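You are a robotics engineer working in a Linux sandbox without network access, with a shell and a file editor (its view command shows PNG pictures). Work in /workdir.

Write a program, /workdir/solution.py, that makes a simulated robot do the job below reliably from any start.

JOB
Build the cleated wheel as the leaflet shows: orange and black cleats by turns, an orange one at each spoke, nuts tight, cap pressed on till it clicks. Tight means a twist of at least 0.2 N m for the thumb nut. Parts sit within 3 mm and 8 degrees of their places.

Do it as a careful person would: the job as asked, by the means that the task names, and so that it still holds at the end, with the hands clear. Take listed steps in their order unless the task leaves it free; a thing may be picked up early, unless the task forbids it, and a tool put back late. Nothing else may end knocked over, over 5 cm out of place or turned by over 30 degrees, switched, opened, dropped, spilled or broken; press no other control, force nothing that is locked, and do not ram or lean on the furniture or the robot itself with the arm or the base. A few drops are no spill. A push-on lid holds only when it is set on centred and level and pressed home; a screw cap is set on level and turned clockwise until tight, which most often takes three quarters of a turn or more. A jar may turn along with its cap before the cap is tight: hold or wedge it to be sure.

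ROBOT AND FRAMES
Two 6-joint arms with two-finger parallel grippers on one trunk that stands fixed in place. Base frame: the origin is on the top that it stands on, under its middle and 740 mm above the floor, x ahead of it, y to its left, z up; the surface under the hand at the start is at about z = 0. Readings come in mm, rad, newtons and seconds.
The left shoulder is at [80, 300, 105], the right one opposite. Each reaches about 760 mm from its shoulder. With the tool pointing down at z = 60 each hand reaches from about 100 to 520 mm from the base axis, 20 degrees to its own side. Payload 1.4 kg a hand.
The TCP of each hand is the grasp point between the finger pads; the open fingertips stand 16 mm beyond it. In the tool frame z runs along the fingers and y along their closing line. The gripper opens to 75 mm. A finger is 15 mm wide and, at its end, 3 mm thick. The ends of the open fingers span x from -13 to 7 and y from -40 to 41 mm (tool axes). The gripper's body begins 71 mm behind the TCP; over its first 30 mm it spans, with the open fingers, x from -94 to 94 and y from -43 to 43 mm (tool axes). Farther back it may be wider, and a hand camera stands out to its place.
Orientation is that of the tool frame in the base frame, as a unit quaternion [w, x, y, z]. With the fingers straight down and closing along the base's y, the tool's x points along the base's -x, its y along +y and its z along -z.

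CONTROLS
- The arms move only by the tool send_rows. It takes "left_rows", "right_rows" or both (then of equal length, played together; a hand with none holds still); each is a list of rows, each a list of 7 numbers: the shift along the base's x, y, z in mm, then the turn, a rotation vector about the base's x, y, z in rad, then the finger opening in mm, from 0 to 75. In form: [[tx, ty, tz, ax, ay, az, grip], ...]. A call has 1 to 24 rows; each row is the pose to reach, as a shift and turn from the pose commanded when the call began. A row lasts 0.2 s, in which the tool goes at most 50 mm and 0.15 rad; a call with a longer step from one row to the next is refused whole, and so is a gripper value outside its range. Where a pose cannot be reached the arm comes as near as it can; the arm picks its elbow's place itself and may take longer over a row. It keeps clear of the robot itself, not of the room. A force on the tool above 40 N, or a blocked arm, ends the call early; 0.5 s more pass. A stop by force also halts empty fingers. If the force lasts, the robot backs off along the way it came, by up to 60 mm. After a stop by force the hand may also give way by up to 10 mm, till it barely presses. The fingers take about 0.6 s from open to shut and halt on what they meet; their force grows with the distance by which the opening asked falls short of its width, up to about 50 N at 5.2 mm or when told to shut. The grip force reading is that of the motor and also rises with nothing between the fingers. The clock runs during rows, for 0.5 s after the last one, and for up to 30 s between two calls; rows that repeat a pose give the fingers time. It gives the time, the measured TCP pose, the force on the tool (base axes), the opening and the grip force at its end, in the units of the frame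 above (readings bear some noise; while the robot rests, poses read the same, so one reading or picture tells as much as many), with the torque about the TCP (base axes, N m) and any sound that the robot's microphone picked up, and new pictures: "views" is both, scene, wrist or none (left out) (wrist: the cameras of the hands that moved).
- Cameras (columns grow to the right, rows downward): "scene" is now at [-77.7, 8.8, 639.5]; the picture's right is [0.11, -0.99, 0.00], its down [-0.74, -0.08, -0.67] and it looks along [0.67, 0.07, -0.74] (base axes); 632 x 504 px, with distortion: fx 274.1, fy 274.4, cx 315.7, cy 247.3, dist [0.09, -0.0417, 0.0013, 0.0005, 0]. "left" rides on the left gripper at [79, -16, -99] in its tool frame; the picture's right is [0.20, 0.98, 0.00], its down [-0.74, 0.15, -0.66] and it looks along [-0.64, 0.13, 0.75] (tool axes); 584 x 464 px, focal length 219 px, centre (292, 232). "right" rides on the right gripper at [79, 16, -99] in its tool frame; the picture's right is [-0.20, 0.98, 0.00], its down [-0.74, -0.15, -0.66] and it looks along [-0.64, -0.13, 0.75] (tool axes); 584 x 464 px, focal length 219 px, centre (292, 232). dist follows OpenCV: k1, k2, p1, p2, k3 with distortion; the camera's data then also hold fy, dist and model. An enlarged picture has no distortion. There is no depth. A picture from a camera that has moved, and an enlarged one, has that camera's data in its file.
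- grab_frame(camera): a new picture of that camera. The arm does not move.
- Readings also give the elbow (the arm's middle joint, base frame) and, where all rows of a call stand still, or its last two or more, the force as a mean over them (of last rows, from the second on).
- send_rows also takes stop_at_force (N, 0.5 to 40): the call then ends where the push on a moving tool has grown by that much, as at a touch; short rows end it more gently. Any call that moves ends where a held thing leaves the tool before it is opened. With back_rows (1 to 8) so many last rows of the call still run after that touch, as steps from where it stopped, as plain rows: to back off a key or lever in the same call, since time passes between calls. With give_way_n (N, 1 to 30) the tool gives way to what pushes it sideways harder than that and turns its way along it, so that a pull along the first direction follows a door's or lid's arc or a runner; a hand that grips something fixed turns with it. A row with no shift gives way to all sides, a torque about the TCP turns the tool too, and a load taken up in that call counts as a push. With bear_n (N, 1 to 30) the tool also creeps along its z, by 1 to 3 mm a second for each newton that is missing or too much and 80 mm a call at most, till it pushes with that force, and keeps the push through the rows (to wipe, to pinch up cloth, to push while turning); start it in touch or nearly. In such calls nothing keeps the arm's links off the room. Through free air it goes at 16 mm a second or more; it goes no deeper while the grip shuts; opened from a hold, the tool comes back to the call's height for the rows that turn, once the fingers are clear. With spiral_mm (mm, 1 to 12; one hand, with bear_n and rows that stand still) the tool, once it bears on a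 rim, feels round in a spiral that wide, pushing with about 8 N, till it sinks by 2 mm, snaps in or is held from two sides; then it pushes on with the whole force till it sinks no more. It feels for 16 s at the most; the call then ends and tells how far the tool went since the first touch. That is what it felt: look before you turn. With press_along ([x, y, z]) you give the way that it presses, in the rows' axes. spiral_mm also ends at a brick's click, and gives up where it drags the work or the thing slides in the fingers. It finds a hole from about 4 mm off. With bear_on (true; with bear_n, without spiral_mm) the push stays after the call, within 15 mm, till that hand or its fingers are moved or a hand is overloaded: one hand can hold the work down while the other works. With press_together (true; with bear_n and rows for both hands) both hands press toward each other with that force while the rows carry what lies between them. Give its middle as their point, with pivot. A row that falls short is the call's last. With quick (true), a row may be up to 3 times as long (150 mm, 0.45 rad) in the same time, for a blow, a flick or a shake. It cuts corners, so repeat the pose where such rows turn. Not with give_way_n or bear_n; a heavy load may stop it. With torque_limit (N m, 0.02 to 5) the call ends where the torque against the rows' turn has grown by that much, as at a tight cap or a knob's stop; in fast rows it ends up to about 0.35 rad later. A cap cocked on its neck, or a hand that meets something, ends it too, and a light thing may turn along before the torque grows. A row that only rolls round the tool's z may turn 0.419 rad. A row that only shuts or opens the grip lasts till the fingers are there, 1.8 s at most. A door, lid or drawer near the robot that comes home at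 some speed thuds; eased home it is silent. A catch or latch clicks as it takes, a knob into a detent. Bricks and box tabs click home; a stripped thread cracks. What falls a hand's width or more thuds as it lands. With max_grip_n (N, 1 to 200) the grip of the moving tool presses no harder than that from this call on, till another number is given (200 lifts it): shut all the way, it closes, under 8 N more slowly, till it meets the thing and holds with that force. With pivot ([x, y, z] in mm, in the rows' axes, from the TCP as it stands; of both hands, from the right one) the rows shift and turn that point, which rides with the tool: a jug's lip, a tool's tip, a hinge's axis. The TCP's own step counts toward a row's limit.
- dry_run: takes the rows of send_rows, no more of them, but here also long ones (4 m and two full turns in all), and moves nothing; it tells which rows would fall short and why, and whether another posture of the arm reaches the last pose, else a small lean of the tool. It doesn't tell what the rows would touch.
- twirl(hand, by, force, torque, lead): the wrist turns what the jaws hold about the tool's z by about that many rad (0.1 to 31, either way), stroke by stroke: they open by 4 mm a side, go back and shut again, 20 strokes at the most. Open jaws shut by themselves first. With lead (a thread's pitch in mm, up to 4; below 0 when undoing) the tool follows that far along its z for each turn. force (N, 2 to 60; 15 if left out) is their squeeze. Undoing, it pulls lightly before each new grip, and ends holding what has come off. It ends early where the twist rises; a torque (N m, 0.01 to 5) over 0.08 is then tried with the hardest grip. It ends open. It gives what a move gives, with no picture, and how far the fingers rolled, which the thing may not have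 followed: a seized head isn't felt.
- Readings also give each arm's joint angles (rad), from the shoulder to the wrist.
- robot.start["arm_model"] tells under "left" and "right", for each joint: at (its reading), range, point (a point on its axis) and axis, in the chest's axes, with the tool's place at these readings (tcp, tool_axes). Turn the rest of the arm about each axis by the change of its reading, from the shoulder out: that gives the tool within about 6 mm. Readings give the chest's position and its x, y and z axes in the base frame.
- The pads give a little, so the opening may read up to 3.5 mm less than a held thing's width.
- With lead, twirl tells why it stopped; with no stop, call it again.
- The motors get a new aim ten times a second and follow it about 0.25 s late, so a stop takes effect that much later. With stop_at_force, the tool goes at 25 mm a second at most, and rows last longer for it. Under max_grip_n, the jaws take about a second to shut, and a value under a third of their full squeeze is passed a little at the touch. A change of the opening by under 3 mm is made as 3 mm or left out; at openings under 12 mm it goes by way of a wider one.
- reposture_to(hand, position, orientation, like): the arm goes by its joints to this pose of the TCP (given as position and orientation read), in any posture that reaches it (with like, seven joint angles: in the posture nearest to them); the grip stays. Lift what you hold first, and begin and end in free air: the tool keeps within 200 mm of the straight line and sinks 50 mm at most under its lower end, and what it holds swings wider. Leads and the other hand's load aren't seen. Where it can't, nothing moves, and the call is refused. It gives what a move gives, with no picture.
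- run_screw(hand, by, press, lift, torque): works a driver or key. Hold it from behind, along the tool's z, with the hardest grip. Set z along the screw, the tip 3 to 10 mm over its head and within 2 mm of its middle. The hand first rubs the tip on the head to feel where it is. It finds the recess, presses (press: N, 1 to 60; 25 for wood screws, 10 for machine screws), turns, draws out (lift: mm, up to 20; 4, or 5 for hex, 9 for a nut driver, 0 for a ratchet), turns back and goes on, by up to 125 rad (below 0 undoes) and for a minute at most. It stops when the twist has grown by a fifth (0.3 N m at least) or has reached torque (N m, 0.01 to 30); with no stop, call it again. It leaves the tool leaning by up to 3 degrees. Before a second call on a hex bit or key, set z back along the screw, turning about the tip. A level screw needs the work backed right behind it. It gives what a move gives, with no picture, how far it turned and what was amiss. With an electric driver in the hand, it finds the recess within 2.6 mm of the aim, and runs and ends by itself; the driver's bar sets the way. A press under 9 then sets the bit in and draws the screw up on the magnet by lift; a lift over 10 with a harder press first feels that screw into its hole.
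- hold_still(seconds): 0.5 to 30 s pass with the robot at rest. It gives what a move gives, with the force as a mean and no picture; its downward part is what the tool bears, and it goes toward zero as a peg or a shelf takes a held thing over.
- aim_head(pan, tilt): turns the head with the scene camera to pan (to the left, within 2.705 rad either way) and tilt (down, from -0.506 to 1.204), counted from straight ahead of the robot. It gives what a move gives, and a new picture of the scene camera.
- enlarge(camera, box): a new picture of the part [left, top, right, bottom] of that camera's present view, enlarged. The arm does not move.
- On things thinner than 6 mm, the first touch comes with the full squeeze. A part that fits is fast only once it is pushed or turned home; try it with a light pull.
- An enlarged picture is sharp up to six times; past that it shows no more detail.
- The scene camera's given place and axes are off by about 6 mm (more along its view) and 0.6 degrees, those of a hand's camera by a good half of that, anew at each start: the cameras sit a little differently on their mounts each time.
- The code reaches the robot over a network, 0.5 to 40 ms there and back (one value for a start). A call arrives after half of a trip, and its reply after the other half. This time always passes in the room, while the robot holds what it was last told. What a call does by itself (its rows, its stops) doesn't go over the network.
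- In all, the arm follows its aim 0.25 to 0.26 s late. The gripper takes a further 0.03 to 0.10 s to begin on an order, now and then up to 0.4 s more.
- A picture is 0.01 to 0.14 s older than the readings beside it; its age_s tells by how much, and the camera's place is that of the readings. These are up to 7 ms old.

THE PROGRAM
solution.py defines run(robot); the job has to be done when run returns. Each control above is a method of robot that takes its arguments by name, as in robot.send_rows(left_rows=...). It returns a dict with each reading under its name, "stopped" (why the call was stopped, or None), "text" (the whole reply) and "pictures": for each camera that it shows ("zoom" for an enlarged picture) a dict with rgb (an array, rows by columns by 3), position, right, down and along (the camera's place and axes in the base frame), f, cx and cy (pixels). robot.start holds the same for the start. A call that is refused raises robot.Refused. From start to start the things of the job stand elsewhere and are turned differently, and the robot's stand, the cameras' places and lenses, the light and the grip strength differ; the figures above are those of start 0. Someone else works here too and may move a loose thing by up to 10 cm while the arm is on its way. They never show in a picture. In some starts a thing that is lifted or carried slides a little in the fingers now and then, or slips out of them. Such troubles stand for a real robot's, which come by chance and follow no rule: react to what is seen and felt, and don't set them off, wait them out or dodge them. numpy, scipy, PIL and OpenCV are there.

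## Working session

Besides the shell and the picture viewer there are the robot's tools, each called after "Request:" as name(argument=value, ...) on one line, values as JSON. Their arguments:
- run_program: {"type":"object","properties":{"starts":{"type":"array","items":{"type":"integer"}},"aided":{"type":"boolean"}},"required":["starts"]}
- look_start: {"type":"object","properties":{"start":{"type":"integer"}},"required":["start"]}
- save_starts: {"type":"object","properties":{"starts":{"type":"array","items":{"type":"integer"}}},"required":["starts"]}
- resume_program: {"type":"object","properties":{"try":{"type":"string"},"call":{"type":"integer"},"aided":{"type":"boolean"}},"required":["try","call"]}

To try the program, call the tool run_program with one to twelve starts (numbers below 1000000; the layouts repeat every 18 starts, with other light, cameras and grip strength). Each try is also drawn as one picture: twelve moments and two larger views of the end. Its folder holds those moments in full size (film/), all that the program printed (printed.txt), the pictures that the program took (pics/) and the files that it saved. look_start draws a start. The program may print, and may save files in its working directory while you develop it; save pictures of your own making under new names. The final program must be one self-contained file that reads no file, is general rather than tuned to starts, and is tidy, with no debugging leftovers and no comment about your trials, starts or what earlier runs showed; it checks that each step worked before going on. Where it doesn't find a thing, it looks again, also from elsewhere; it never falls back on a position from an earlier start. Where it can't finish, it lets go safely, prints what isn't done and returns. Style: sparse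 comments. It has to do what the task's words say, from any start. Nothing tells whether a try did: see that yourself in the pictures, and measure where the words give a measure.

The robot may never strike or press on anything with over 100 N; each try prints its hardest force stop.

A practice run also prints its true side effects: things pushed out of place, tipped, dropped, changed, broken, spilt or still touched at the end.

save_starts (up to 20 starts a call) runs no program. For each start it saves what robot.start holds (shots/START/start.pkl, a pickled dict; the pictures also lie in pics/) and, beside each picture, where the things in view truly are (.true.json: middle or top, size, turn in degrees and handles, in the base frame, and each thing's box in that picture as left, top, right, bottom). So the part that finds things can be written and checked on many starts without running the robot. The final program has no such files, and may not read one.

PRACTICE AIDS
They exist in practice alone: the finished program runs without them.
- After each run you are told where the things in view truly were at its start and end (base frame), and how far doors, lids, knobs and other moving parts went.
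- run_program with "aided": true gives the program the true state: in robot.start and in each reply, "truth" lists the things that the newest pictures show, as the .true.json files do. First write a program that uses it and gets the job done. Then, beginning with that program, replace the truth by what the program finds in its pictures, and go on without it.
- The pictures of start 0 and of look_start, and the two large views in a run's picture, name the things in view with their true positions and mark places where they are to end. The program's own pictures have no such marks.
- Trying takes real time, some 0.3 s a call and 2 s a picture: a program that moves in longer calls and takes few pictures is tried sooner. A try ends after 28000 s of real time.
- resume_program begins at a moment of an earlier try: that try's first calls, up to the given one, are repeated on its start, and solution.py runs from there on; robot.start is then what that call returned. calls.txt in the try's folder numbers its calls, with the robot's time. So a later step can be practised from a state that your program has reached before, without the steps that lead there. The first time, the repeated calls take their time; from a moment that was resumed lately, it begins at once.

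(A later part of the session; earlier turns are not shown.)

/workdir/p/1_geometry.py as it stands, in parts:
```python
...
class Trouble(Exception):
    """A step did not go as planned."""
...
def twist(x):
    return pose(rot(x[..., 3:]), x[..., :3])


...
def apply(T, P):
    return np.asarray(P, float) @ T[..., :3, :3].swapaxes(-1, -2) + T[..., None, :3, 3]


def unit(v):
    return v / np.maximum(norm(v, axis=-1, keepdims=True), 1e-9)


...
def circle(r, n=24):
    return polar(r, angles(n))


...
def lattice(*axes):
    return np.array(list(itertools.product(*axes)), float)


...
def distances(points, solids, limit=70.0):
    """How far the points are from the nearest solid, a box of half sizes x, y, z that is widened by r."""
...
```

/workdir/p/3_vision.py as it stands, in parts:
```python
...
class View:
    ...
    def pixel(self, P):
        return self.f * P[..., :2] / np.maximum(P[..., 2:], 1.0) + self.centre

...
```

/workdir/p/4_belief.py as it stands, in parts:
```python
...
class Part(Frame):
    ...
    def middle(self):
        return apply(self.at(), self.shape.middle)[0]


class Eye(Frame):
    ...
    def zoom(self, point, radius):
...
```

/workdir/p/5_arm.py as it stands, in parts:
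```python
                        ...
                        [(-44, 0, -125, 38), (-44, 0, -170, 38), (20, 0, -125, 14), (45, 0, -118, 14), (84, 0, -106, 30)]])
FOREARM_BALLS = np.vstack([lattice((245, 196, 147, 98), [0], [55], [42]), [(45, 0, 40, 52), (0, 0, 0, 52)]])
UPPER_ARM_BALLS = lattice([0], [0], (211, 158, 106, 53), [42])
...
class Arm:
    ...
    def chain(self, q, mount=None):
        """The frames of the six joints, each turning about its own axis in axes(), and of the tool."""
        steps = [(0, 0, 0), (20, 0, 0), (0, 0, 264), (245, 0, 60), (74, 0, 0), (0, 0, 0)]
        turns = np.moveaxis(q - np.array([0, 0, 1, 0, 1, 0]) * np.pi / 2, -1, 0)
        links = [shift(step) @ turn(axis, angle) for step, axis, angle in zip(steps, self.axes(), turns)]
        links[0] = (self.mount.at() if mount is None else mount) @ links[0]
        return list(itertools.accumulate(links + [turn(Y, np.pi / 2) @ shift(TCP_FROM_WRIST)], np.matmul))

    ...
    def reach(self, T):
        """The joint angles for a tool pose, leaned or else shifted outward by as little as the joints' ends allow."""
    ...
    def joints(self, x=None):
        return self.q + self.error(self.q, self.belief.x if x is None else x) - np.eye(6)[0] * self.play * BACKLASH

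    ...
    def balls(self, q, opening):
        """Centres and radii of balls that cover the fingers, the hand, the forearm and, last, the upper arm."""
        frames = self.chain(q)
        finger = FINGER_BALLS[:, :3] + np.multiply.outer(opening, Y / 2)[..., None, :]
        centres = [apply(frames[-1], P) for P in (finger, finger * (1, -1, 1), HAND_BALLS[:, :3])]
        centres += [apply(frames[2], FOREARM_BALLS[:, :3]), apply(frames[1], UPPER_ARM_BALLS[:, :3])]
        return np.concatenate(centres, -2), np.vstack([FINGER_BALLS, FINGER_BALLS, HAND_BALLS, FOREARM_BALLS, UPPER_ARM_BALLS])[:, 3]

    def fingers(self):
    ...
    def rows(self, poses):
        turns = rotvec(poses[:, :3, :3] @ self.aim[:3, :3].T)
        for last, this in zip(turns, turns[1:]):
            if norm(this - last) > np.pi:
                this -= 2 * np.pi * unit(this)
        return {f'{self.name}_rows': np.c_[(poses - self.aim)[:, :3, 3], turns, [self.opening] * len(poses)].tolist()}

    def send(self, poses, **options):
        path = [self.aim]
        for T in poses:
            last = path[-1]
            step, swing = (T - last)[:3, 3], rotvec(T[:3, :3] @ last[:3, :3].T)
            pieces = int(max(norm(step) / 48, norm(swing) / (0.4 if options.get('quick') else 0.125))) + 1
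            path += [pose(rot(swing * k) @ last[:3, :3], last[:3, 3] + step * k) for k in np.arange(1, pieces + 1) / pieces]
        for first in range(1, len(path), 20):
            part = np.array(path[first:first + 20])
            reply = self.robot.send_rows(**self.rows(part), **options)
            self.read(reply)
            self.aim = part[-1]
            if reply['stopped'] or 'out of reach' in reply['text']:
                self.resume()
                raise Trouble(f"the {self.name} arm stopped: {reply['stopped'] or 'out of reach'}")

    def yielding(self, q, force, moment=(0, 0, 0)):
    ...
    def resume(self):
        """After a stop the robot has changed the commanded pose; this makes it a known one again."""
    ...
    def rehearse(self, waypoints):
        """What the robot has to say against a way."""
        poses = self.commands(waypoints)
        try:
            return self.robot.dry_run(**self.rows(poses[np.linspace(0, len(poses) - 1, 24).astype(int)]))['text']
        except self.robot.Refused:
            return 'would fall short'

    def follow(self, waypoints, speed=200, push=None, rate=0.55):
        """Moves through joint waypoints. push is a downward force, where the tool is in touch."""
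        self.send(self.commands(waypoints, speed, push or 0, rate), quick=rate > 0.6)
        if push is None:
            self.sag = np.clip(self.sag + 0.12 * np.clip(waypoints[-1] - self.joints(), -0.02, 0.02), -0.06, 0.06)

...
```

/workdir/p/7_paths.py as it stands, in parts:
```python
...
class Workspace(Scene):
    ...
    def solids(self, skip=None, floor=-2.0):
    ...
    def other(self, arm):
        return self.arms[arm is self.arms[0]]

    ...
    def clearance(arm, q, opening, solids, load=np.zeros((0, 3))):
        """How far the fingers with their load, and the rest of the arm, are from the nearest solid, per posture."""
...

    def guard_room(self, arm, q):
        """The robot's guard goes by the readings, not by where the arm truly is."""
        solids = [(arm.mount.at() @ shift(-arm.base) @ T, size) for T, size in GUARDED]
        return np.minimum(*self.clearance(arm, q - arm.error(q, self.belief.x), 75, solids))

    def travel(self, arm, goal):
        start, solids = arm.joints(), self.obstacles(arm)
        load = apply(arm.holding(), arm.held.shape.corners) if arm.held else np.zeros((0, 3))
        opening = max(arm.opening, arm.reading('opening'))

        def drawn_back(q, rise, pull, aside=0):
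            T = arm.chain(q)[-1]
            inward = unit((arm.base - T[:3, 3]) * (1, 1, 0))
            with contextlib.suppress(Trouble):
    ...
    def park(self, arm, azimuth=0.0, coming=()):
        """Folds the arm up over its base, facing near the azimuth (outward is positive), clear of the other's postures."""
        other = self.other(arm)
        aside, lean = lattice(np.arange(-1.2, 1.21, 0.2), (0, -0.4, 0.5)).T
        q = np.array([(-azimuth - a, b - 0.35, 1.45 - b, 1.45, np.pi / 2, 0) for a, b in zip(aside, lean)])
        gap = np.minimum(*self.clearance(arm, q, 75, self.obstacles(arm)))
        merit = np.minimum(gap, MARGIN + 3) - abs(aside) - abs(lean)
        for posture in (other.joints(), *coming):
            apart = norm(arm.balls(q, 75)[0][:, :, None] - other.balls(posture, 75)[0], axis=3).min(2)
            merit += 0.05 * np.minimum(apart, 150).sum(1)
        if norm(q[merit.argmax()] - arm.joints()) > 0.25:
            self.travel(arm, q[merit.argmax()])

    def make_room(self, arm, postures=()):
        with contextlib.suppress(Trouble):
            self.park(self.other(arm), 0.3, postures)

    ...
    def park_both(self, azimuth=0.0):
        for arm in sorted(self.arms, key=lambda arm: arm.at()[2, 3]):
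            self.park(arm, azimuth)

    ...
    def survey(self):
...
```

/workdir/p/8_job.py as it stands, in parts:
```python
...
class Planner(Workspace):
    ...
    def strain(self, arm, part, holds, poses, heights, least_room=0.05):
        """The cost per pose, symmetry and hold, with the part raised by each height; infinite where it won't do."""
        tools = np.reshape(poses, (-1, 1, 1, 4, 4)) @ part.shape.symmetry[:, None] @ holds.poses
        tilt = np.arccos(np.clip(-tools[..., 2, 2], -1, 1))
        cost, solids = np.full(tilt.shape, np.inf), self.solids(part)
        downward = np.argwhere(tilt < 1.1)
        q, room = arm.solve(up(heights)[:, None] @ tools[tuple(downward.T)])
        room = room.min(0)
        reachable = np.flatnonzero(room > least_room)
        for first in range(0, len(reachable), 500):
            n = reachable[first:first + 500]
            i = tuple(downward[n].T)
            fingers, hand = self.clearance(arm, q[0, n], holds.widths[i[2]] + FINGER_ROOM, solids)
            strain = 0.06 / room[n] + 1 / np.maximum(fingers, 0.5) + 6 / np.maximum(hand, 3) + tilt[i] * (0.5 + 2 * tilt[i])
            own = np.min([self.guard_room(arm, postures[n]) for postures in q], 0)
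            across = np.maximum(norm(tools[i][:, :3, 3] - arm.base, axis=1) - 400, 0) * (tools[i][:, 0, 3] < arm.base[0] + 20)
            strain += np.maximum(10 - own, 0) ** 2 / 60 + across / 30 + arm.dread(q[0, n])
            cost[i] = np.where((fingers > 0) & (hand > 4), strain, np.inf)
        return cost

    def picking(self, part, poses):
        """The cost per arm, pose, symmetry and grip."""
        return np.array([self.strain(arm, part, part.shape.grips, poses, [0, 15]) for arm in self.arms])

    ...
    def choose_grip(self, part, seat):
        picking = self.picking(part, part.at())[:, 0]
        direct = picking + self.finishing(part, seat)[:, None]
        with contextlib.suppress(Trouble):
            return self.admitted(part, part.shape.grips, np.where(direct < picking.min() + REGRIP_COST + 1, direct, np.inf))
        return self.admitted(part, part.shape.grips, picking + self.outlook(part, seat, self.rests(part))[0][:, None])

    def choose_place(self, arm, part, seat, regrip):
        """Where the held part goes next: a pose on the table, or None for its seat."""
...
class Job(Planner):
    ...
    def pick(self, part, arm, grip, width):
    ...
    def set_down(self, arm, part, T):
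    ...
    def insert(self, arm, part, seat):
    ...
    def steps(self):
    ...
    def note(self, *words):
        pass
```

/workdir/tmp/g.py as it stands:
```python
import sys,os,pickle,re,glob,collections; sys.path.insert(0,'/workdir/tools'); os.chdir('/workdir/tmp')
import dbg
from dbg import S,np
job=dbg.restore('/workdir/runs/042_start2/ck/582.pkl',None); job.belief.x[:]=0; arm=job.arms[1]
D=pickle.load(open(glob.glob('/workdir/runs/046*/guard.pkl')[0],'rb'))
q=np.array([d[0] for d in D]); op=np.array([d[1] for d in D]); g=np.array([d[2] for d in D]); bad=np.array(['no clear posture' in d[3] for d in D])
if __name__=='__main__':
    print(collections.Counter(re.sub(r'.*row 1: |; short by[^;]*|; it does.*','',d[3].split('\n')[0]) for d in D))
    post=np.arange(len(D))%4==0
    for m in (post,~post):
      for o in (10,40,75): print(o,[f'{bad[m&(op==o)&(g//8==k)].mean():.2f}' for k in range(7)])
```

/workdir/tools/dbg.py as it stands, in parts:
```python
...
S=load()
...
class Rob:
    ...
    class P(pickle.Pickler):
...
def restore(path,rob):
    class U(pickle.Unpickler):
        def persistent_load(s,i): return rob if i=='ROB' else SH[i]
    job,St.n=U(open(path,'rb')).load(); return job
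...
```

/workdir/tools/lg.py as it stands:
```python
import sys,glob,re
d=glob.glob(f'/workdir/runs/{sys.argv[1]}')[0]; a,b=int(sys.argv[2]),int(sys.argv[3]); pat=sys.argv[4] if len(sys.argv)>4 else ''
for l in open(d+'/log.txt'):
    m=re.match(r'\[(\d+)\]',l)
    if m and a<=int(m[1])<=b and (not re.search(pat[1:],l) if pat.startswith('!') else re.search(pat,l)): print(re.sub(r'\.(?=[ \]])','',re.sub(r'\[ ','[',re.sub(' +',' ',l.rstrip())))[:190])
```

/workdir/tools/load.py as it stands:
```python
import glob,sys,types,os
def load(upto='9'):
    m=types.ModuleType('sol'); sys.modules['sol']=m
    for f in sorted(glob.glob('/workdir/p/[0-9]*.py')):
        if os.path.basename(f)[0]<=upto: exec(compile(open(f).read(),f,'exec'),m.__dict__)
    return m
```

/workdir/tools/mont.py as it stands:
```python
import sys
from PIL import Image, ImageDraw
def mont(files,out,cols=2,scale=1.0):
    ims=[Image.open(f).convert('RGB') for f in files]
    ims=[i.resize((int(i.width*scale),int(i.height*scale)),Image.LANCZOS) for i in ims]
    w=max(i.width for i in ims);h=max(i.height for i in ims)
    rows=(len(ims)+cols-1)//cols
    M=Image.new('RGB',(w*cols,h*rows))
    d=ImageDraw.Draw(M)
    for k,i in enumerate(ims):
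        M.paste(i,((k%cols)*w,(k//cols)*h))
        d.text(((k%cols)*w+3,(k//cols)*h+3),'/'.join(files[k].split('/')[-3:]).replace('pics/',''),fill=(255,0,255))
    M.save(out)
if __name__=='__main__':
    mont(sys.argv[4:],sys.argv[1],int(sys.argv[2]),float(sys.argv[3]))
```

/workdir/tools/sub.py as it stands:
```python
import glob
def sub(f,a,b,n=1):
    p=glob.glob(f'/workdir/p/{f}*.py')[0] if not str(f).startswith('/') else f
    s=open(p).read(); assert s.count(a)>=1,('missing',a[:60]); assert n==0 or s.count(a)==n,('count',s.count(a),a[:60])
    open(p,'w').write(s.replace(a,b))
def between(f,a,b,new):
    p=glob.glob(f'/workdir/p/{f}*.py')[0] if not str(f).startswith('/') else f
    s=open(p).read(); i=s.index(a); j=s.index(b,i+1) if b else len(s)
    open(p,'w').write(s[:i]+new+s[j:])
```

```bash
cd /workdir/tmp && cat > g3.py <<'E'
from g import *
T=arm.chain(q)[-1]; m=job.guard_room(arm,q); P=T[:,:3,3]-(60,-300,0); r=np.hypot(P[:,0],P[:,1]); tilt=np.degrees(np.arccos(-T[:,2,2]))
sel=(tilt<25)&(r<135)&(abs(q[:,0])<.9)
for i in sorted(np.flatnonzero(sel),key=lambda i:r[i]): print('BAD' if bad[i] else 'ok ',int(m[i]),int(r[i]),int(P[i,2]),int(tilt[i]),q[i].round(1))
print(); 
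for i in np.flatnonzero(bad&(m>12))[:14]: print(int(m[i]),int(r[i]),int(P[i,2]),int(tilt[i]),q[i].round(1))
E
python3 g3.py | sed 's/  */ /g'
```

```text
BAD -1 72 77 18 [-0.1 -0.4 2.4 1.4 1.5 -0.9]
BAD 2 81 82 11 [-0.3 -0.5 2.4 1.4 1.4 -1. ]
BAD 17 82 86 23 [ 0.5 -0.2 2.3 1.5 1.4 -0.8]
BAD 15 83 48 20 [ 0.8 -0.6 2.5 1.3 1.9 0.9]
BAD -2 84 76 17 [-0.2 -0.4 2.4 1.4 1.6 -1.1]
BAD 1 89 98 10 [ 0.7 -0.8 2.4 1.4 1.7 1.1]
BAD 9 93 57 18 [-0. -0.2 2.4 1.3 1.5 -0.9]
BAD 4 95 65 19 [ 0.3 -0.4 2.4 1.5 1.5 -1.7]
BAD -5 96 69 10 [-0.7 -0.6 2.5 1.5 1.7 1.9]
BAD 9 99 75 16 [-0.4 -0.5 2.4 1.3 1.9 1.1]
BAD -22 99 41 16 [-0.8 -0.5 2.5 1.4 1.6 -1.9]
BAD 18 99 77 23 [-0.1 -0.2 2.3 1.4 1.4 0.6]
BAD 11 100 109 12 [-0.5 -0.8 2.4 1.4 1.6 -0.9]
BAD 20 101 39 14 [-0.4 -0.7 2.6 1.1 1.3 -0.9]
ok 28 102 108 14 [-0.4 -0.4 2.2 1.4 1.8 0.8]
ok 14 103 122 7 [-0.8 -0.4 2.2 1.5 1.6 0.4]
BAD 13 107 65 18 [ 0.1 -0.7 2.6 1.2 1.9 -0.6]
ok 9 108 41 19 [ 0.3 -0.2 2.4 1.2 1.4 0.6]
BAD -26 110 35 21 [-0.9 -0.8 2.7 1.1 1.9 1.3]
ok 31 110 147 15 [-0.8 -0.7 2.2 1.5 1.8 -0.5]
BAD 8 110 88 13 [-0.8 -0.6 2.5 1.4 1.8 -1. ]
BAD -1 112 79 19 [-0.4 -0.7 2.6 1.4 1.9 -1. ]
BAD 13 113 85 23 [-0.2 -0.9 2.5 1.4 1.2 -1.8]
BAD -10 117 32 22 [ 0.9 -0.6 2.7 1.1 1.9 -1.2]
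ok 8 117 98 8 [-0. -0.5 2.3 1.3 1.5 -0.5]
ok 19 120 87 13 [ 0.9 -0.2 2.2 1.4 1.7 0.5]
BAD 20 121 124 24 [-0.7 -1. 2.4 1.4 1.7 -1.3]
ok 4 121 106 4 [ 0.9 -0.4 2.2 1.4 1.6 0.3]
ok 33 121 66 14 [-0.3 -0.2 2.3 1.3 1.6 -0.8]
ok 24 122 69 19 [-0.2 -0.3 2.4 1.3 1.4 1.2]
ok 28 122 113 4 [-0.9 -0.5 2.3 1.5 1.7 1.4]
ok 33 123 59 17 [-0.1 -0.2 2.3 1.3 1.5 -1.2]
BAD 11 124 43 17 [ 0. -0.4 2.6 1.1 1.8 -1.1]
ok 11 125 80 15 [-0.7 -0.5 2.4 1.2 1.8 0.8]
ok 4 126 35 14 [ 0.9 -0.3 2.5 1.1 1.8 0.5]
ok 33 127 114 12 [-0.3 -0.5 2.2 1.5 1.8 1.4]
ok 33 127 132 18 [-0.2 -0.5 2.2 1.4 1.3 -0.8]
ok 17 127 63 12 [-0.3 -0.4 2.4 1.1 1.8 -0.5]
ok 28 128 28 21 [ 0. 0.1 2.3 1.2 1.6 -0.6]
BAD 9 128 49 19 [-0.4 -1. 2.7 1.2 1.5 -1.8]
ok 25 129 79 24 [ 0.9 -0. 2.2 1.4 1.6 -0.8]
BAD 7 129 41 12 [ 0.8 -0.6 2.6 1. 1.4 -0.7]
ok 17 129 113 14 [-0.7 -0.2 2.1 1.5 1.7 0.4]
ok 4 130 39 23 [-0. -0.4 2.6 1. 1.2 0.4]
ok 12 131 90 19 [-0. -0.3 2.3 1.3 1.2 -0.6]
ok 29 131 30 11 [-0.4 -0.4 2.5 1.2 1.6 1.8]
ok 33 131 70 11 [-0.2 -0.5 2.4 1.2 1.4 -1.1]
ok 33 133 65 3 [-0. -0.4 2.4 1.2 1.5 0.7]
ok 32 133 97 9 [-0.4 -0.5 2.3 1.3 1.7 -0.6]
ok 19 133 94 12 [-0.7 -0.5 2.4 1.2 1.8 -0.5]
ok 14 133 41 15 [ 0.9 -0.1 2.3 1.2 1.5 -0.8]
ok 33 134 97 15 [-0.1 -0.3 2.2 1.4 1.4 0.8]
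BAD 20 134 48 22 [ 0.3 -0.9 2.7 1. 1.5 0.9]
ok 33 134 130 3 [ 0.8 -0.4 2.1 1.4 1.5 -0.7]

21 173 76 16 [ 1.9 -0.1 2.2 1.2 1.3 0.3]
13 162 74 15 [-1.9 -0.5 2.5 1.2 1.3 1.8]
14 123 102 30 [-1.9 -1. 2.5 1.3 1.2 -1.5]
17 82 86 23 [ 0.5 -0.2 2.3 1.5 1.4 -0.8]
20 106 99 6 [ 1.3 -0.5 2.3 1.4 1.5 -0.9]
33 178 137 59 [ 2.7 -0.3 2.5 1.4 2.5 -1.1]
15 159 75 18 [ 1.8 -0.1 2.2 1.4 1.5 -1.3]
15 83 48 20 [ 0.8 -0.6 2.5 1.3 1.9 0.9]
15 145 58 43 [-0.6 -1.3 2.8 0.9 1.6 0.8]
20 121 124 24 [-0.7 -1. 2.4 1.4 1.7 -1.3]
18 99 77 23 [-0.1 -0.2 2.3 1.4 1.4 0.6]
20 101 39 14 [-0.4 -0.7 2.6 1.1 1.3 -0.9]
32 145 33 15 [ 0.2 -0.4 2.6 1.2 1.8 -1.9]
15 110 100 5 [-1.4 -0.7 2.4 1.4 1.6 -1. ]
```

```bash
cd /workdir && python3 - <<'E'
import sys; sys.path.insert(0,'tools')
from sub import *
between(7,"    def guard_room(","    def travel(","")
sub(8,"own = np.min([self.guard_room(arm, postures[n]) for postures in q], 0)","own = np.min([self.clearance(arm, postures[n], 75, GUARDED) for postures in q], (0, 1))")
E
cat > solution.py <<'E'
import sys; sys.path.insert(0,'/workdir/tools')
def run(robot):
    import dbg
    from dbg import S,log,np,K,cv2
    @dbg.guard
    def main(r):
        job=S.Job(r); job.survey(); job.note('CK',job)
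        nut=min(job.nuts,key=lambda n:n.middle()[0]); seat=job.steps()[4][1][0]
        job.pick(nut,*job.choose_grip(nut,seat)); T=job.choose_place(nut.parent,nut,seat,False); print(T is None)
        job.insert(nut.parent,nut,seat) if T is None else job.set_down(nut.parent,nut,T)
    main(robot)
E
```

```text
(no output)
```

Request:
run_program(starts=[2,17])

```text
start 2: the program ran to its end; ended at 142 s after 182 calls; force stops 0; side effects: none; picture: runs/047_start2/film.png
truly, at the start (base frame, mm): wheel drum middle [235.0, 202.0, 23.0], turned -102.0 degrees; tall cleat middle [243.0, -193.0, 27.0], turned -85.0 degrees; low cleat middle [251.0, -292.0, 27.0], turned -85.0 degrees; tall cleat middle [247.0, -243.0, 27.0], turned -85.0 degrees; low cleat middle [255.0, -342.0, 27.0], turned -85.0 degrees; tall cleat middle [293.0, -189.0, 27.0], turned -85.0 degrees; low cleat middle [301.0, -288.0, 27.0], turned -85.0 degrees; tall cleat middle [297.0, -239.0, 27.0], turned -85.0 degrees; low cleat middle [305.0, -338.0, 27.0], turned -85.0 degrees; tall cleat middle [343.0, -185.0, 27.0], turned -85.0 degrees; low cleat middle [351.0, -284.0, 27.0], turned -85.0 degrees; tall cleat middle [347.0, -235.0, 27.0], turned -85.0 degrees; low cleat middle [355.0, -334.0, 27.0], turned -85.0 degrees; clamp plate middle [286.0, 397.0, 8.0], turned -84.0 degrees; flanged bearing middle [488.0, 246.0, 11.0], turned -71.0 degrees; thumb nut middle [162.0, -315.0, 13.0], turned -87.0 degrees
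truly, at the end (base frame, mm): wheel drum middle [235.0, 202.0, 23.0], turned -102.0 degrees; tall cleat middle [243.0, -193.0, 27.0], turned -85.0 degrees; low cleat middle [251.0, -292.0, 27.0], turned -85.0 degrees; tall cleat middle [247.0, -243.0, 27.0], turned -85.0 degrees; low cleat middle [255.0, -342.0, 27.0], turned -85.0 degrees; tall cleat middle [293.0, -189.0, 27.0], turned -85.0 degrees; low cleat middle [301.0, -288.0, 27.0], turned -85.0 degrees; tall cleat middle [297.0, -239.0, 27.0], turned -85.0 degrees; low cleat middle [305.0, -338.0, 27.0], turned -85.0 degrees; tall cleat middle [343.0, -185.0, 27.0], turned -85.0 degrees; tall cleat middle [347.0, -235.0, 27.0], turned -85.0 degrees; low cleat middle [355.0, -334.0, 27.0], turned -85.0 degrees; clamp plate middle [286.0, 397.0, 8.0], turned -84.0 degrees; flanged bearing middle [488.0, 246.0, 11.0], turned -71.0 degrees; thumb nut middle [299.0, -117.0, 104.0], turned -114.0 degrees; thumb nut middle [299.0, -461.0, 13.0], turned -107.0 degrees
True

start 17: the program ran to its end; ended at 165 s after 156 calls; force stops 0; side effects: none; picture: runs/047_start17/film.png
truly, at the start (base frame, mm): wheel drum middle [203.0, 227.0, 23.0], turned -98.0 degrees; tall cleat middle [318.0, -182.0, 27.0], turned -98.0 degrees; low cleat middle [303.0, -281.0, 27.0], turned -98.0 degrees; tall cleat middle [310.0, -232.0, 27.0], turned -98.0 degrees; low cleat middle [296.0, -331.0, 27.0], turned -98.0 degrees; tall cleat middle [367.0, -190.0, 27.0], turned -98.0 degrees; low cleat middle [353.0, -289.0, 27.0], turned -98.0 degrees; tall cleat middle [360.0, -239.0, 27.0], turned -98.0 degrees; low cleat middle [345.0, -338.0, 27.0], turned -98.0 degrees; tall cleat middle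 [417.0, -197.0, 27.0], turned -98.0 degrees; low cleat middle [402.0, -296.0, 27.0], turned -98.0 degrees; tall cleat middle [409.0, -247.0, 27.0], turned -98.0 degrees; low cleat middle [395.0, -345.0, 27.0], turned -98.0 degrees; clamp plate middle [215.0, 481.0, 8.0], turned -138.0 degrees; flanged bearing middle [369.0, 386.0, 11.0], turned -128.0 degrees; thumb nut middle [154.0, -303.0, 13.0], turned -91.0 degrees
truly, at the end (base frame, mm): wheel drum middle [203.0, 227.0, 23.0], turned -98.0 degrees; tall cleat middle [318.0, -182.0, 27.0], turned -98.0 degrees; low cleat middle [303.0, -281.0, 27.0], turned -98.0 degrees; tall cleat middle [310.0, -232.0, 27.0], turned -98.0 degrees; low cleat middle [296.0, -331.0, 27.0], turned -98.0 degrees; tall cleat middle [367.0, -190.0, 27.0], turned -98.0 degrees; low cleat middle [353.0, -289.0, 27.0], turned -98.0 degrees; tall cleat middle [360.0, -239.0, 27.0], turned -98.0 degrees; low cleat middle [345.0, -338.0, 27.0], turned -98.0 degrees; tall cleat middle [417.0, -197.0, 27.0], turned -98.0 degrees; low cleat middle [402.0, -296.0, 27.0], turned -98.0 degrees; tall cleat middle [409.0, -247.0, 27.0], turned -98.0 degrees; low cleat middle [395.0, -345.0, 27.0], turned -98.0 degrees; clamp plate middle [215.0, 481.0, 8.0], turned -138.0 degrees; flanged bearing middle [369.0, 386.0, 11.0], turned -128.0 degrees; thumb nut middle [299.0, -117.0, 104.0], turned 109.0 degrees
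True
```

```bash
cd /workdir; for s in 2 17; do python3 tools/lg.py 047_start$s 54 9999 'PLAN|send|grip|move' | cut -c1-50 | tr '\n' ';'; grep -h dry_run runs/047_start$s/log.txt | sed -E 's/.*\(row [0-9]+: //; s/; short by[^;]*//; s/; it does.*//' | sort | uniq -c; done
```

```text
[56] move left 1 [255 357 296] err [1.8 3 0.1] [-2;[115] move right 1 [191 -466 294] err [1.7 -2.3 -2;[119] PLAN thumb nut 4.23 right 12 42.0;[121] move right 1 [164 -319 77] err [-2.6 2.5 1.3;[123] move right 4 [164 -320 49] err [-1.6 0.2 -0.;[125] move right 3 [164 -320 27] err [-1 1.1 -0.5];[127] grip right (0,) 24.8 60.3;[128] move right 6 [163 -319 87] err [0.9 -0.7 -1.;[131] move right 2 [302 -121 151] err [0.2 0.4 -2.;[135] move right 1 [302 -121 141] err [-0.5 -0.7 -;[138] move right 1 [302 -121 132] err [-0.2 -0.7 -;[142] move right 1 [301 -121 132] err [-1 -1.4 -0.;[151] move right 2 [301 -121 116] err [-1.1 0.4 10;[155] move right 1 [300 -120 131] err [-1.7 0.2 0.;[159] move right 1 [301 -121 132] err [1.2 -0.5 -0;[165] move right 2 [301 -121 115] err [-0.6 0.6 11;[169] move right 1 [299 -120 132] err [-1 -0.6 1.2;[173] move right 1 [299 -121 131] err [-0.5 -0 0.3;[177] move right 2 [299 -121 115] err [-0.2 -0.2 2;[181] grip right (np.float64(35.8),) 35.6 0.1;[182] move right 6 [300 -121 166] err [0.7 0.3 1.9;      1 the arm would meet the other arm; no clear posture reaches the last pose from here
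     52 the arm would meet the robot's body; no clear posture reaches the last pose from here
      6 the arm would meet the robot's body; no clear posture reaches the last pose from here)"] None
[55] move left 1 [197 482 292] err [1.6 3.5 0.4] [;[57] move right 1 [171 -490 294] err [-0.7 -1.8 -4;[60] move left 1 [286 362 293] err [-3.6 -2.4 -3.1;[62] move right 1 [481 -236 149] err [-0.1 2.7 2.5;[66] move right 1 [263 -373 296] err [-0.3 -0.5 0.;[68] move left 1 [487 159 163] err [0.8 -3.1 2.4] ;[73] move left 1 [286 362 293] err [-0.1 -1 -0.5] ;[119] PLAN thumb nut 6.19 right 13 45.0;[122] move right 2 [158 -297 77] err [0.5 -1.1 -0.;[124] send_rows ['the right forearm leant on somet;[124] move right 3 [158 -297 49] err [-1 -0.2 5.4];[126] send_rows ['the right forearm leant on somet;[126] move right 3 [158 -297 27] err [1.1 0.6 14.9;[128] send_rows ['the right forearm leant on somet;[129] send_rows ['the right forearm leant on somet;[130] send_rows ['the right forearm leant on somet;[131] send_rows ['the right forearm leant on somet;[132] send_rows ['hardest press of base, trunk or ;[133] send_rows ['hardest press of base, trunk or ;[134] send_rows ['hardest press of base, trunk or ;[135] send_rows ['hardest press of base, trunk or ;[135] grip right (0,) 25.0 53.0;[136] send_rows ['hardest press of base, trunk or ;[136] move right 7 [158 -297 89] err [2.4 1 -2 ] [;[139] send_rows ['hardest press of base, trunk or ;[140] send_rows ['hardest press of base, trunk or ;[140] move right 3 [300 -123 153] err [-0.1 1.4 -4;[144] send_rows ['hardest press of base, trunk or ;[144] move right 1 [300 -122 143] err [-0.3 -0.9 -;[147] send_rows ['hardest press of base, trunk or ;[147] move right 1 [299 -123 134] err [0.1 -1 -1.4;[151] send_rows ['hardest press of base, trunk or ;[151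] move right 2 [300 -124 117] err [-0.2 -0 1.8;[155] send_rows ['hardest press of base, trunk or ;[155] grip right (np.float64(36.0),) 35.9 0.2;[156] send_rows ['hardest press of base, trunk or ;[156] move right 6 [300 -124 168] err [1 0.4 0.3] ;      6 the arm would meet the other arm; no clear posture reaches the last pose from here)'] None
     16 the arm would meet the robot's body; no clear posture reaches the last pose from here
     22 the arm would meet the robot's body; no clear posture reaches the last pose from here)"] None
```

```bash
cd /workdir && grep -E '^\[(124|126|132)\] send' runs/047_start17/log.txt | cut -c1-330; grep -l 'leant on' runs/*/log.txt; cat > tmp/t7.py <<'E'
import sys,os,pickle,glob; sys.path.insert(0,'/workdir/tools'); os.chdir('/workdir/tmp')
import dbg
from dbg import S,np
for s,n in ((2,125),(17,126)):
    job=dbg.restore(glob.glob(f'/workdir/runs/047_start{s}/ck/*.pkl')[0],None); arm=job.arms[1]
    for r in pickle.load(open(f'/workdir/runs/047_start{s}/rows.pkl','rb')):
        if r[0]==n:
            q=r[4]; print(q, [F[:3,3].round() for F in arm.chain(q)]); C,rad=arm.balls(q,40); d=S.distances(C,job.solids(min(job.nuts,key=lambda n:n.middle()[0])))-rad; print(d[28:].round())
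E
python3 tmp/t7.py; grep -E '^12[4-9] ' runs/047_start17/calls.txt | head -3; ls runs/047_start17/film
```

```text
[124] send_rows ['the right forearm leant on something, up to 12 N'] None
[126] send_rows ['the right forearm leant on something, up to 34 N', 'hardest press of base, trunk or arm so far: 34 N'] None
[132] send_rows ['hardest press of base, trunk or arm so far: 34 N'] None
runs/047_start17/log.txt
[-0.81  0.29  2.33  1.22  1.3   0.33] [array([  58., -296.,  103.]), array([  72., -310.,  103.]), array([ 120., -364.,  357.]), array([ 244., -489.,  176.]), array([ 212., -455.,  119.]), array([ 212., -455.,  119.]), array([ 162., -319.,   26.])]
[ 23.  23.  23.  45.  45.  40.  53.  53.  40.  32.  32.  56.  56.  40.  28.  28.  28.  28.  18.  18.  28.  28.  25. -26.]
[ 0.74  0.22  2.34  1.29  1.85 -0.31] [array([  59., -306.,  102.]), array([  74., -293.,  103.]), array([ 112., -253.,  361.]), array([ 254., -132.,  191.]), array([ 219., -164.,  135.]), array([ 219., -164.,  135.]), array([ 159., -297.,   43.])]
[ 39.  38.  38.  53.  53.  53.  53.  53.  53.  32.  32.  56.  56.  40.  28.  28.  28.  28.  18.  18.  28.  28.  26. -25.]
124 133.4 s send_rows
125 133.4 s enlarge
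126 135.1 s send_rows
00_0s.png
01_13s.png
02_24s.png
03_40s.png
04_56s.png
05_75s.png
06_84s.png
07_101s.png
08_109s.png
09_131s.png
10_146s.png
11_165s.png
```

```bash
cd /workdir && python3 tools/mont.py tmp/a.png 2 0.9 runs/047_start17/film/09_131s.png runs/047_start17/film/10_146s.png; python3 -c "
from PIL import Image; print(Image.open('/workdir/tmp/a.png').size)"
```

```text
(1152, 360)
```

View /workdir/tmp/a.png

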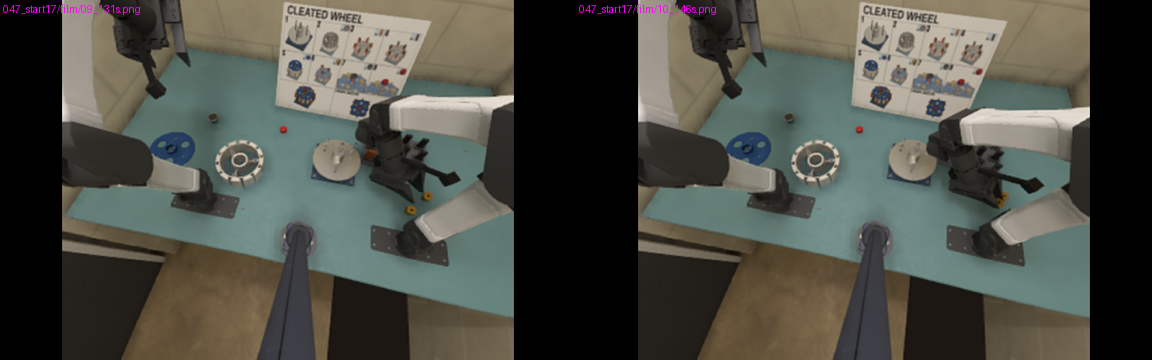

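```bash
cd /workdir && python3 - <<'E'
import sys; sys.path.insert(0,'tools')
from sub import *
sub(5,"FOREARM_BALLS = ","WRIST_BALLS = np.array([(74, 0, 70, 40), (37, 0, 45, 42)])\nFOREARM_BALLS = ")
sub(5,"""        centres += [apply(frames[2], FOREARM_BALLS[:, :3]), apply(frames[1], UPPER_ARM_BALLS[:, :3])]
        return np.concatenate(centres, -2), np.vstack([FINGER_BALLS, FINGER_BALLS, HAND_BALLS, FOREARM_BALLS, UPPER_ARM_BALLS])[:, 3]
""","""        links = [WRIST_BALLS, FOREARM_BALLS, UPPER_ARM_BALLS]
        centres += [apply(frame, balls[:, :3]) for frame, balls in zip(frames[3:0:-1], links)]
        return np.concatenate(centres, -2), np.vstack([FINGER_BALLS, FINGER_BALLS, HAND_BALLS, *links])[:, 3]
""")
sub(5,"cover the fingers, the hand, the forearm and","cover the fingers, the hand, the wrist, the forearm and")
E
cat > solution.py <<'E'
import sys; sys.path.insert(0,'/workdir/tools')
def run(robot):
    import dbg
    from dbg import S,log,np,K,cv2
    @dbg.guard
    def main(r):
        job=S.Job(r); job.park_both(); arm=job.arms[1]; ims=[]
        for q in ([1.2,-0.2,1.0,1.3,1.57,0],[1.2,-0.2,1.0,0.8,1.57,1.57],[1.2,-0.5,1.3,0.0,0.4,0]):
            arm.follow([np.array(q)])
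            v=job.head.zoom(arm.chain(arm.joints())[4][:3,3],130); im=v.rgb.clip(0,255).astype('u1').copy(); im=(255*(im/255)**.6).astype('u1')
            C,R=arm.balls(arm.joints(),75)
            for k,(c,rad) in enumerate(zip(S.apply(S.inv(job.head.at()),C),R)):
                if rad>20:
                    a=S.unit(np.cross(c,S.X)); b=S.unit(np.cross(c,a)); P=c+S.circle(rad,32)@np.array([a,b])
                    cv2.polylines(im,[v.pixel(P).astype('i4')],True,(255,0,0) if k in(42,43) else (0,255,0),1)
            ims.append(cv2.resize(im,None,fx=.75,fy=.75,interpolation=cv2.INTER_AREA))
        cv2.imwrite('/workdir/tmp/a.png',np.hstack(ims)[...,::-1])
    main(robot)
E
```

```text
(no output)
```

Request:
run_program(starts=[0])

```text
start 0: the program ran to its end; ended at 19 s after 11 calls; force stops 0; side effects: none; picture: runs/048_start0/film.png
truly, at the start (base frame, mm): wheel drum middle [252.0, 250.0, 23.0], turned -95.0 degrees; tall cleat middle [355.0, -171.0, 27.0], turned -82.0 degrees; low cleat middle [368.0, -270.0, 27.0], turned -82.0 degrees; tall cleat middle [361.0, -220.0, 27.0], turned -82.0 degrees; low cleat middle [374.0, -319.0, 27.0], turned -82.0 degrees; tall cleat middle [404.0, -164.0, 27.0], turned -82.0 degrees; low cleat middle [417.0, -263.0, 27.0], turned -82.0 degrees; tall cleat middle [411.0, -213.0, 27.0], turned -82.0 degrees; low cleat middle [424.0, -313.0, 27.0], turned -82.0 degrees; tall cleat middle [454.0, -157.0, 27.0], turned -82.0 degrees; low cleat middle [467.0, -256.0, 27.0], turned -82.0 degrees; tall cleat middle [460.0, -207.0, 27.0], turned -82.0 degrees; low cleat middle [474.0, -306.0, 27.0], turned -82.0 degrees; clamp plate middle [292.0, 446.0, 8.0], turned -114.0 degrees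; flanged bearing middle [470.0, 240.0, 11.0], turned -83.0 degrees; thumb nut middle [261.0, -339.0, 13.0], turned -65.0 degrees
truly, at the end (base frame, mm): wheel drum middle [252.0, 250.0, 23.0], turned -95.0 degrees; tall cleat middle [355.0, -171.0, 27.0], turned -82.0 degrees; low cleat middle [368.0, -270.0, 27.0], turned -82.0 degrees; tall cleat middle [361.0, -220.0, 27.0], turned -82.0 degrees; low cleat middle [374.0, -319.0, 27.0], turned -82.0 degrees; tall cleat middle [404.0, -164.0, 27.0], turned -82.0 degrees; low cleat middle [417.0, -263.0, 27.0], turned -82.0 degrees; tall cleat middle [411.0, -213.0, 27.0], turned -82.0 degrees; low cleat middle [424.0, -313.0, 27.0], turned -82.0 degrees; tall cleat middle [454.0, -157.0, 27.0], turned -82.0 degrees; low cleat middle [467.0, -256.0, 27.0], turned -82.0 degrees; tall cleat middle [460.0, -207.0, 27.0], turned -82.0 degrees; low cleat middle [474.0, -306.0, 27.0], turned -82.0 degrees; clamp plate middle [292.0, 446.0, 8.0], turned -114.0 degrees; flanged bearing middle [470.0, 240.0, 11.0], turned -83.0 degrees; thumb nut middle [261.0, -339.0, 13.0], turned -65.0 degrees
```

View /workdir/tmp/a.png

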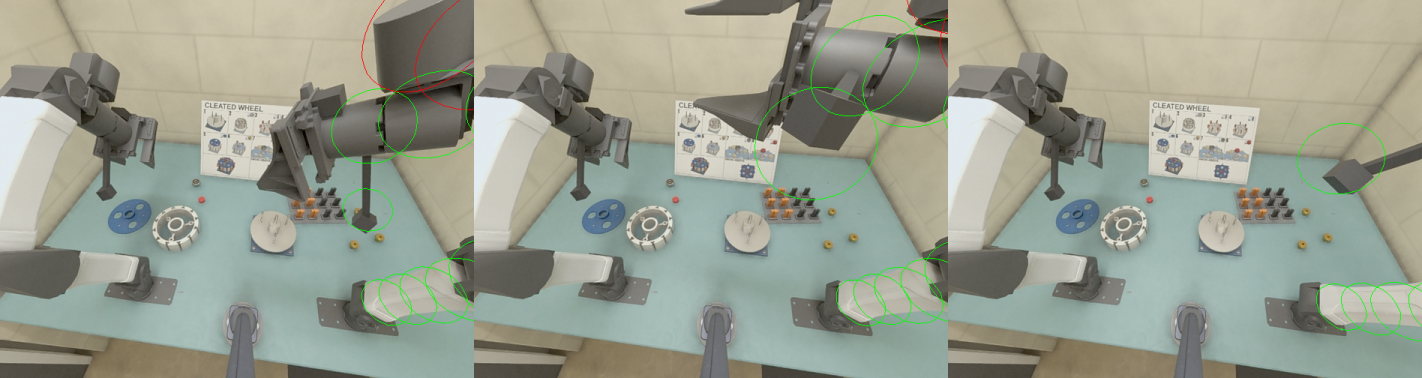

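```bash
cd /workdir && sed -i 's/for q in (.*):/for q in ([1.4,-0.1,2.0,0.6,1.57,1.57],[1.4,0.05,2.2,0.1,1.57,1.57]):/; s/job.park_both()/job.park_both(1.0)/; s/,130); im/,100); im/; s/fx=.75,fy=.75/fx=.9,fy=.9/' solution.py
```

```text
(no output)
```

Request:
run_program(starts=[0])

```text
start 0: the program ran to its end; ended at 15 s after 9 calls; force stops 0; side effects: none; picture: runs/049_start0/film.png
truly, at the start (base frame, mm): wheel drum middle [252.0, 250.0, 23.0], turned -95.0 degrees; tall cleat middle [355.0, -171.0, 27.0], turned -82.0 degrees; low cleat middle [368.0, -270.0, 27.0], turned -82.0 degrees; tall cleat middle [361.0, -220.0, 27.0], turned -82.0 degrees; low cleat middle [374.0, -319.0, 27.0], turned -82.0 degrees; tall cleat middle [404.0, -164.0, 27.0], turned -82.0 degrees; low cleat middle [417.0, -263.0, 27.0], turned -82.0 degrees; tall cleat middle [411.0, -213.0, 27.0], turned -82.0 degrees; low cleat middle [424.0, -313.0, 27.0], turned -82.0 degrees; tall cleat middle [454.0, -157.0, 27.0], turned -82.0 degrees; low cleat middle [467.0, -256.0, 27.0], turned -82.0 degrees; tall cleat middle [460.0, -207.0, 27.0], turned -82.0 degrees; low cleat middle [474.0, -306.0, 27.0], turned -82.0 degrees; clamp plate middle [292.0, 446.0, 8.0], turned -114.0 degrees; flanged bearing middle [470.0, 240.0, 11.0], turned -83.0 degrees; thumb nut middle [261.0, -339.0, 13.0], turned -65.0 degrees
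truly, at the end (base frame, mm): wheel drum middle [252.0, 250.0, 23.0], turned -95.0 degrees; tall cleat middle [355.0, -171.0, 27.0], turned -82.0 degrees; low cleat middle [368.0, -270.0, 27.0], turned -82.0 degrees; tall cleat middle [361.0, -220.0, 27.0], turned -82.0 degrees; low cleat middle [374.0, -319.0, 27.0], turned -82.0 degrees; tall cleat middle [404.0, -164.0, 27.0], turned -82.0 degrees; low cleat middle [417.0, -263.0, 27.0], turned -82.0 degrees; tall cleat middle [411.0, -213.0, 27.0], turned -82.0 degrees; low cleat middle [424.0, -313.0, 27.0], turned -82.0 degrees; tall cleat middle [454.0, -157.0, 27.0], turned -82.0 degrees; low cleat middle [467.0, -256.0, 27.0], turned -82.0 degrees; tall cleat middle [460.0, -207.0, 27.0], turned -82.0 degrees; low cleat middle [474.0, -306.0, 27.0], turned -82.0 degrees; clamp plate middle [292.0, 446.0, 8.0], turned -114.0 degrees; flanged bearing middle [470.0, 240.0, 11.0], turned -83.0 degrees; thumb nut middle [397.0, -387.0, 13.0], turned -102.0 degrees
```

View /workdir/tmp/a.png

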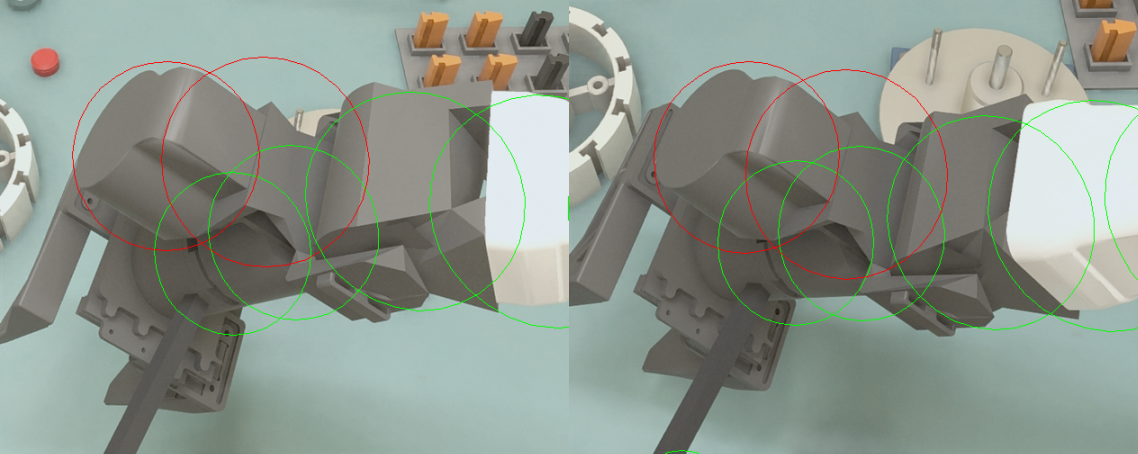

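```bash
cd /workdir && python3 - <<'E'
import sys; sys.path.insert(0,'tools')
from sub import *
sub(5,"(37, 0, 45, 42)","(30, 0, 30, 36)")
sub(5,"np.vstack([lattice((245, 196, 147, 98), [0], [55], [42]), [(45, 0, 40, 52), (0, 0, 0, 52)]])","np.array([(245, 0, 60, 50), *lattice((196, 147, 98), [0], [55], [42]), (45, 0, 40, 52), (0, 0, 0, 52)])")
sub(5,"""            if reply['stopped'] or 'out of reach' in reply['text']:
                self.resume()
                raise Trouble(f"the {self.name} arm stopped: {reply['stopped'] or 'out of reach'}")
""","""            why = reply['stopped'] or ', '.join(words for words in ('out of reach', 'leant on something') if words in reply['text'])
            if why:
                self.resume()
                raise Trouble(f'the {self.name} arm stopped: {why}')
""")
sub(7,"lattice(np.arange(-1.2, 1.21, 0.2), (0, -0.4, 0.5)).T","lattice(np.arange(-1.2, 2.3 - azimuth, 0.2), (0, -0.4, 0.5)).T")
sub(7,"merit += 0.05 * np.minimum(apart, 150).sum(1)","merit += 0.05 * np.minimum(apart, 150).sum(1) + 0.3 * np.minimum(apart.min(1), 150)")
E
cat > solution.py <<'E'
import sys; sys.path.insert(0,'/workdir/tools')
def run(robot):
    import dbg
    from dbg import S,log,np,K,cv2
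    @dbg.guard
    def main(r):
        job=S.Job(r); job.survey()
        nut=min(job.nuts,key=lambda n:n.middle()[0])
        keep=[(p,p.local@S.twist(job.belief.x[p.block]),p.parent) for p in job.parts]
        for parts,seats in job.steps()[:5]:
            for p,s in zip(parts,seats):
                if p is not nut: p.put(s.local,S.SEATED,s.holder)
        c=job.picking(nut,nut.at())[:,0]
        for a,arm in enumerate(job.arms):
            out=[]
            for i in np.argsort(c[a].ravel())[:70]:
                s,k=np.unravel_index(i,c[a].shape)
                if not np.isfinite(c[a,s,k]): break
                P=[arm.reach(S.up(h)@nut.at()@S.NUT.symmetry[s]@S.NUT.grips.poses[k]) for h in (0,50)]
                if not out: job.make_room(arm,P)
                ok=['no clear' not in arm.rehearse([q]) for q in P]
                out.append(f'{c[a,s,k]:.1f}/{k}/{P[0][0]:.1f}' if all(ok) else 'l' if ok[0] else 'h' if ok[1] else '-')
            print(arm.name,job.other(arm).joints()[:2].round(1),*out)
    main(robot)
E
```

```text
(no output)
```

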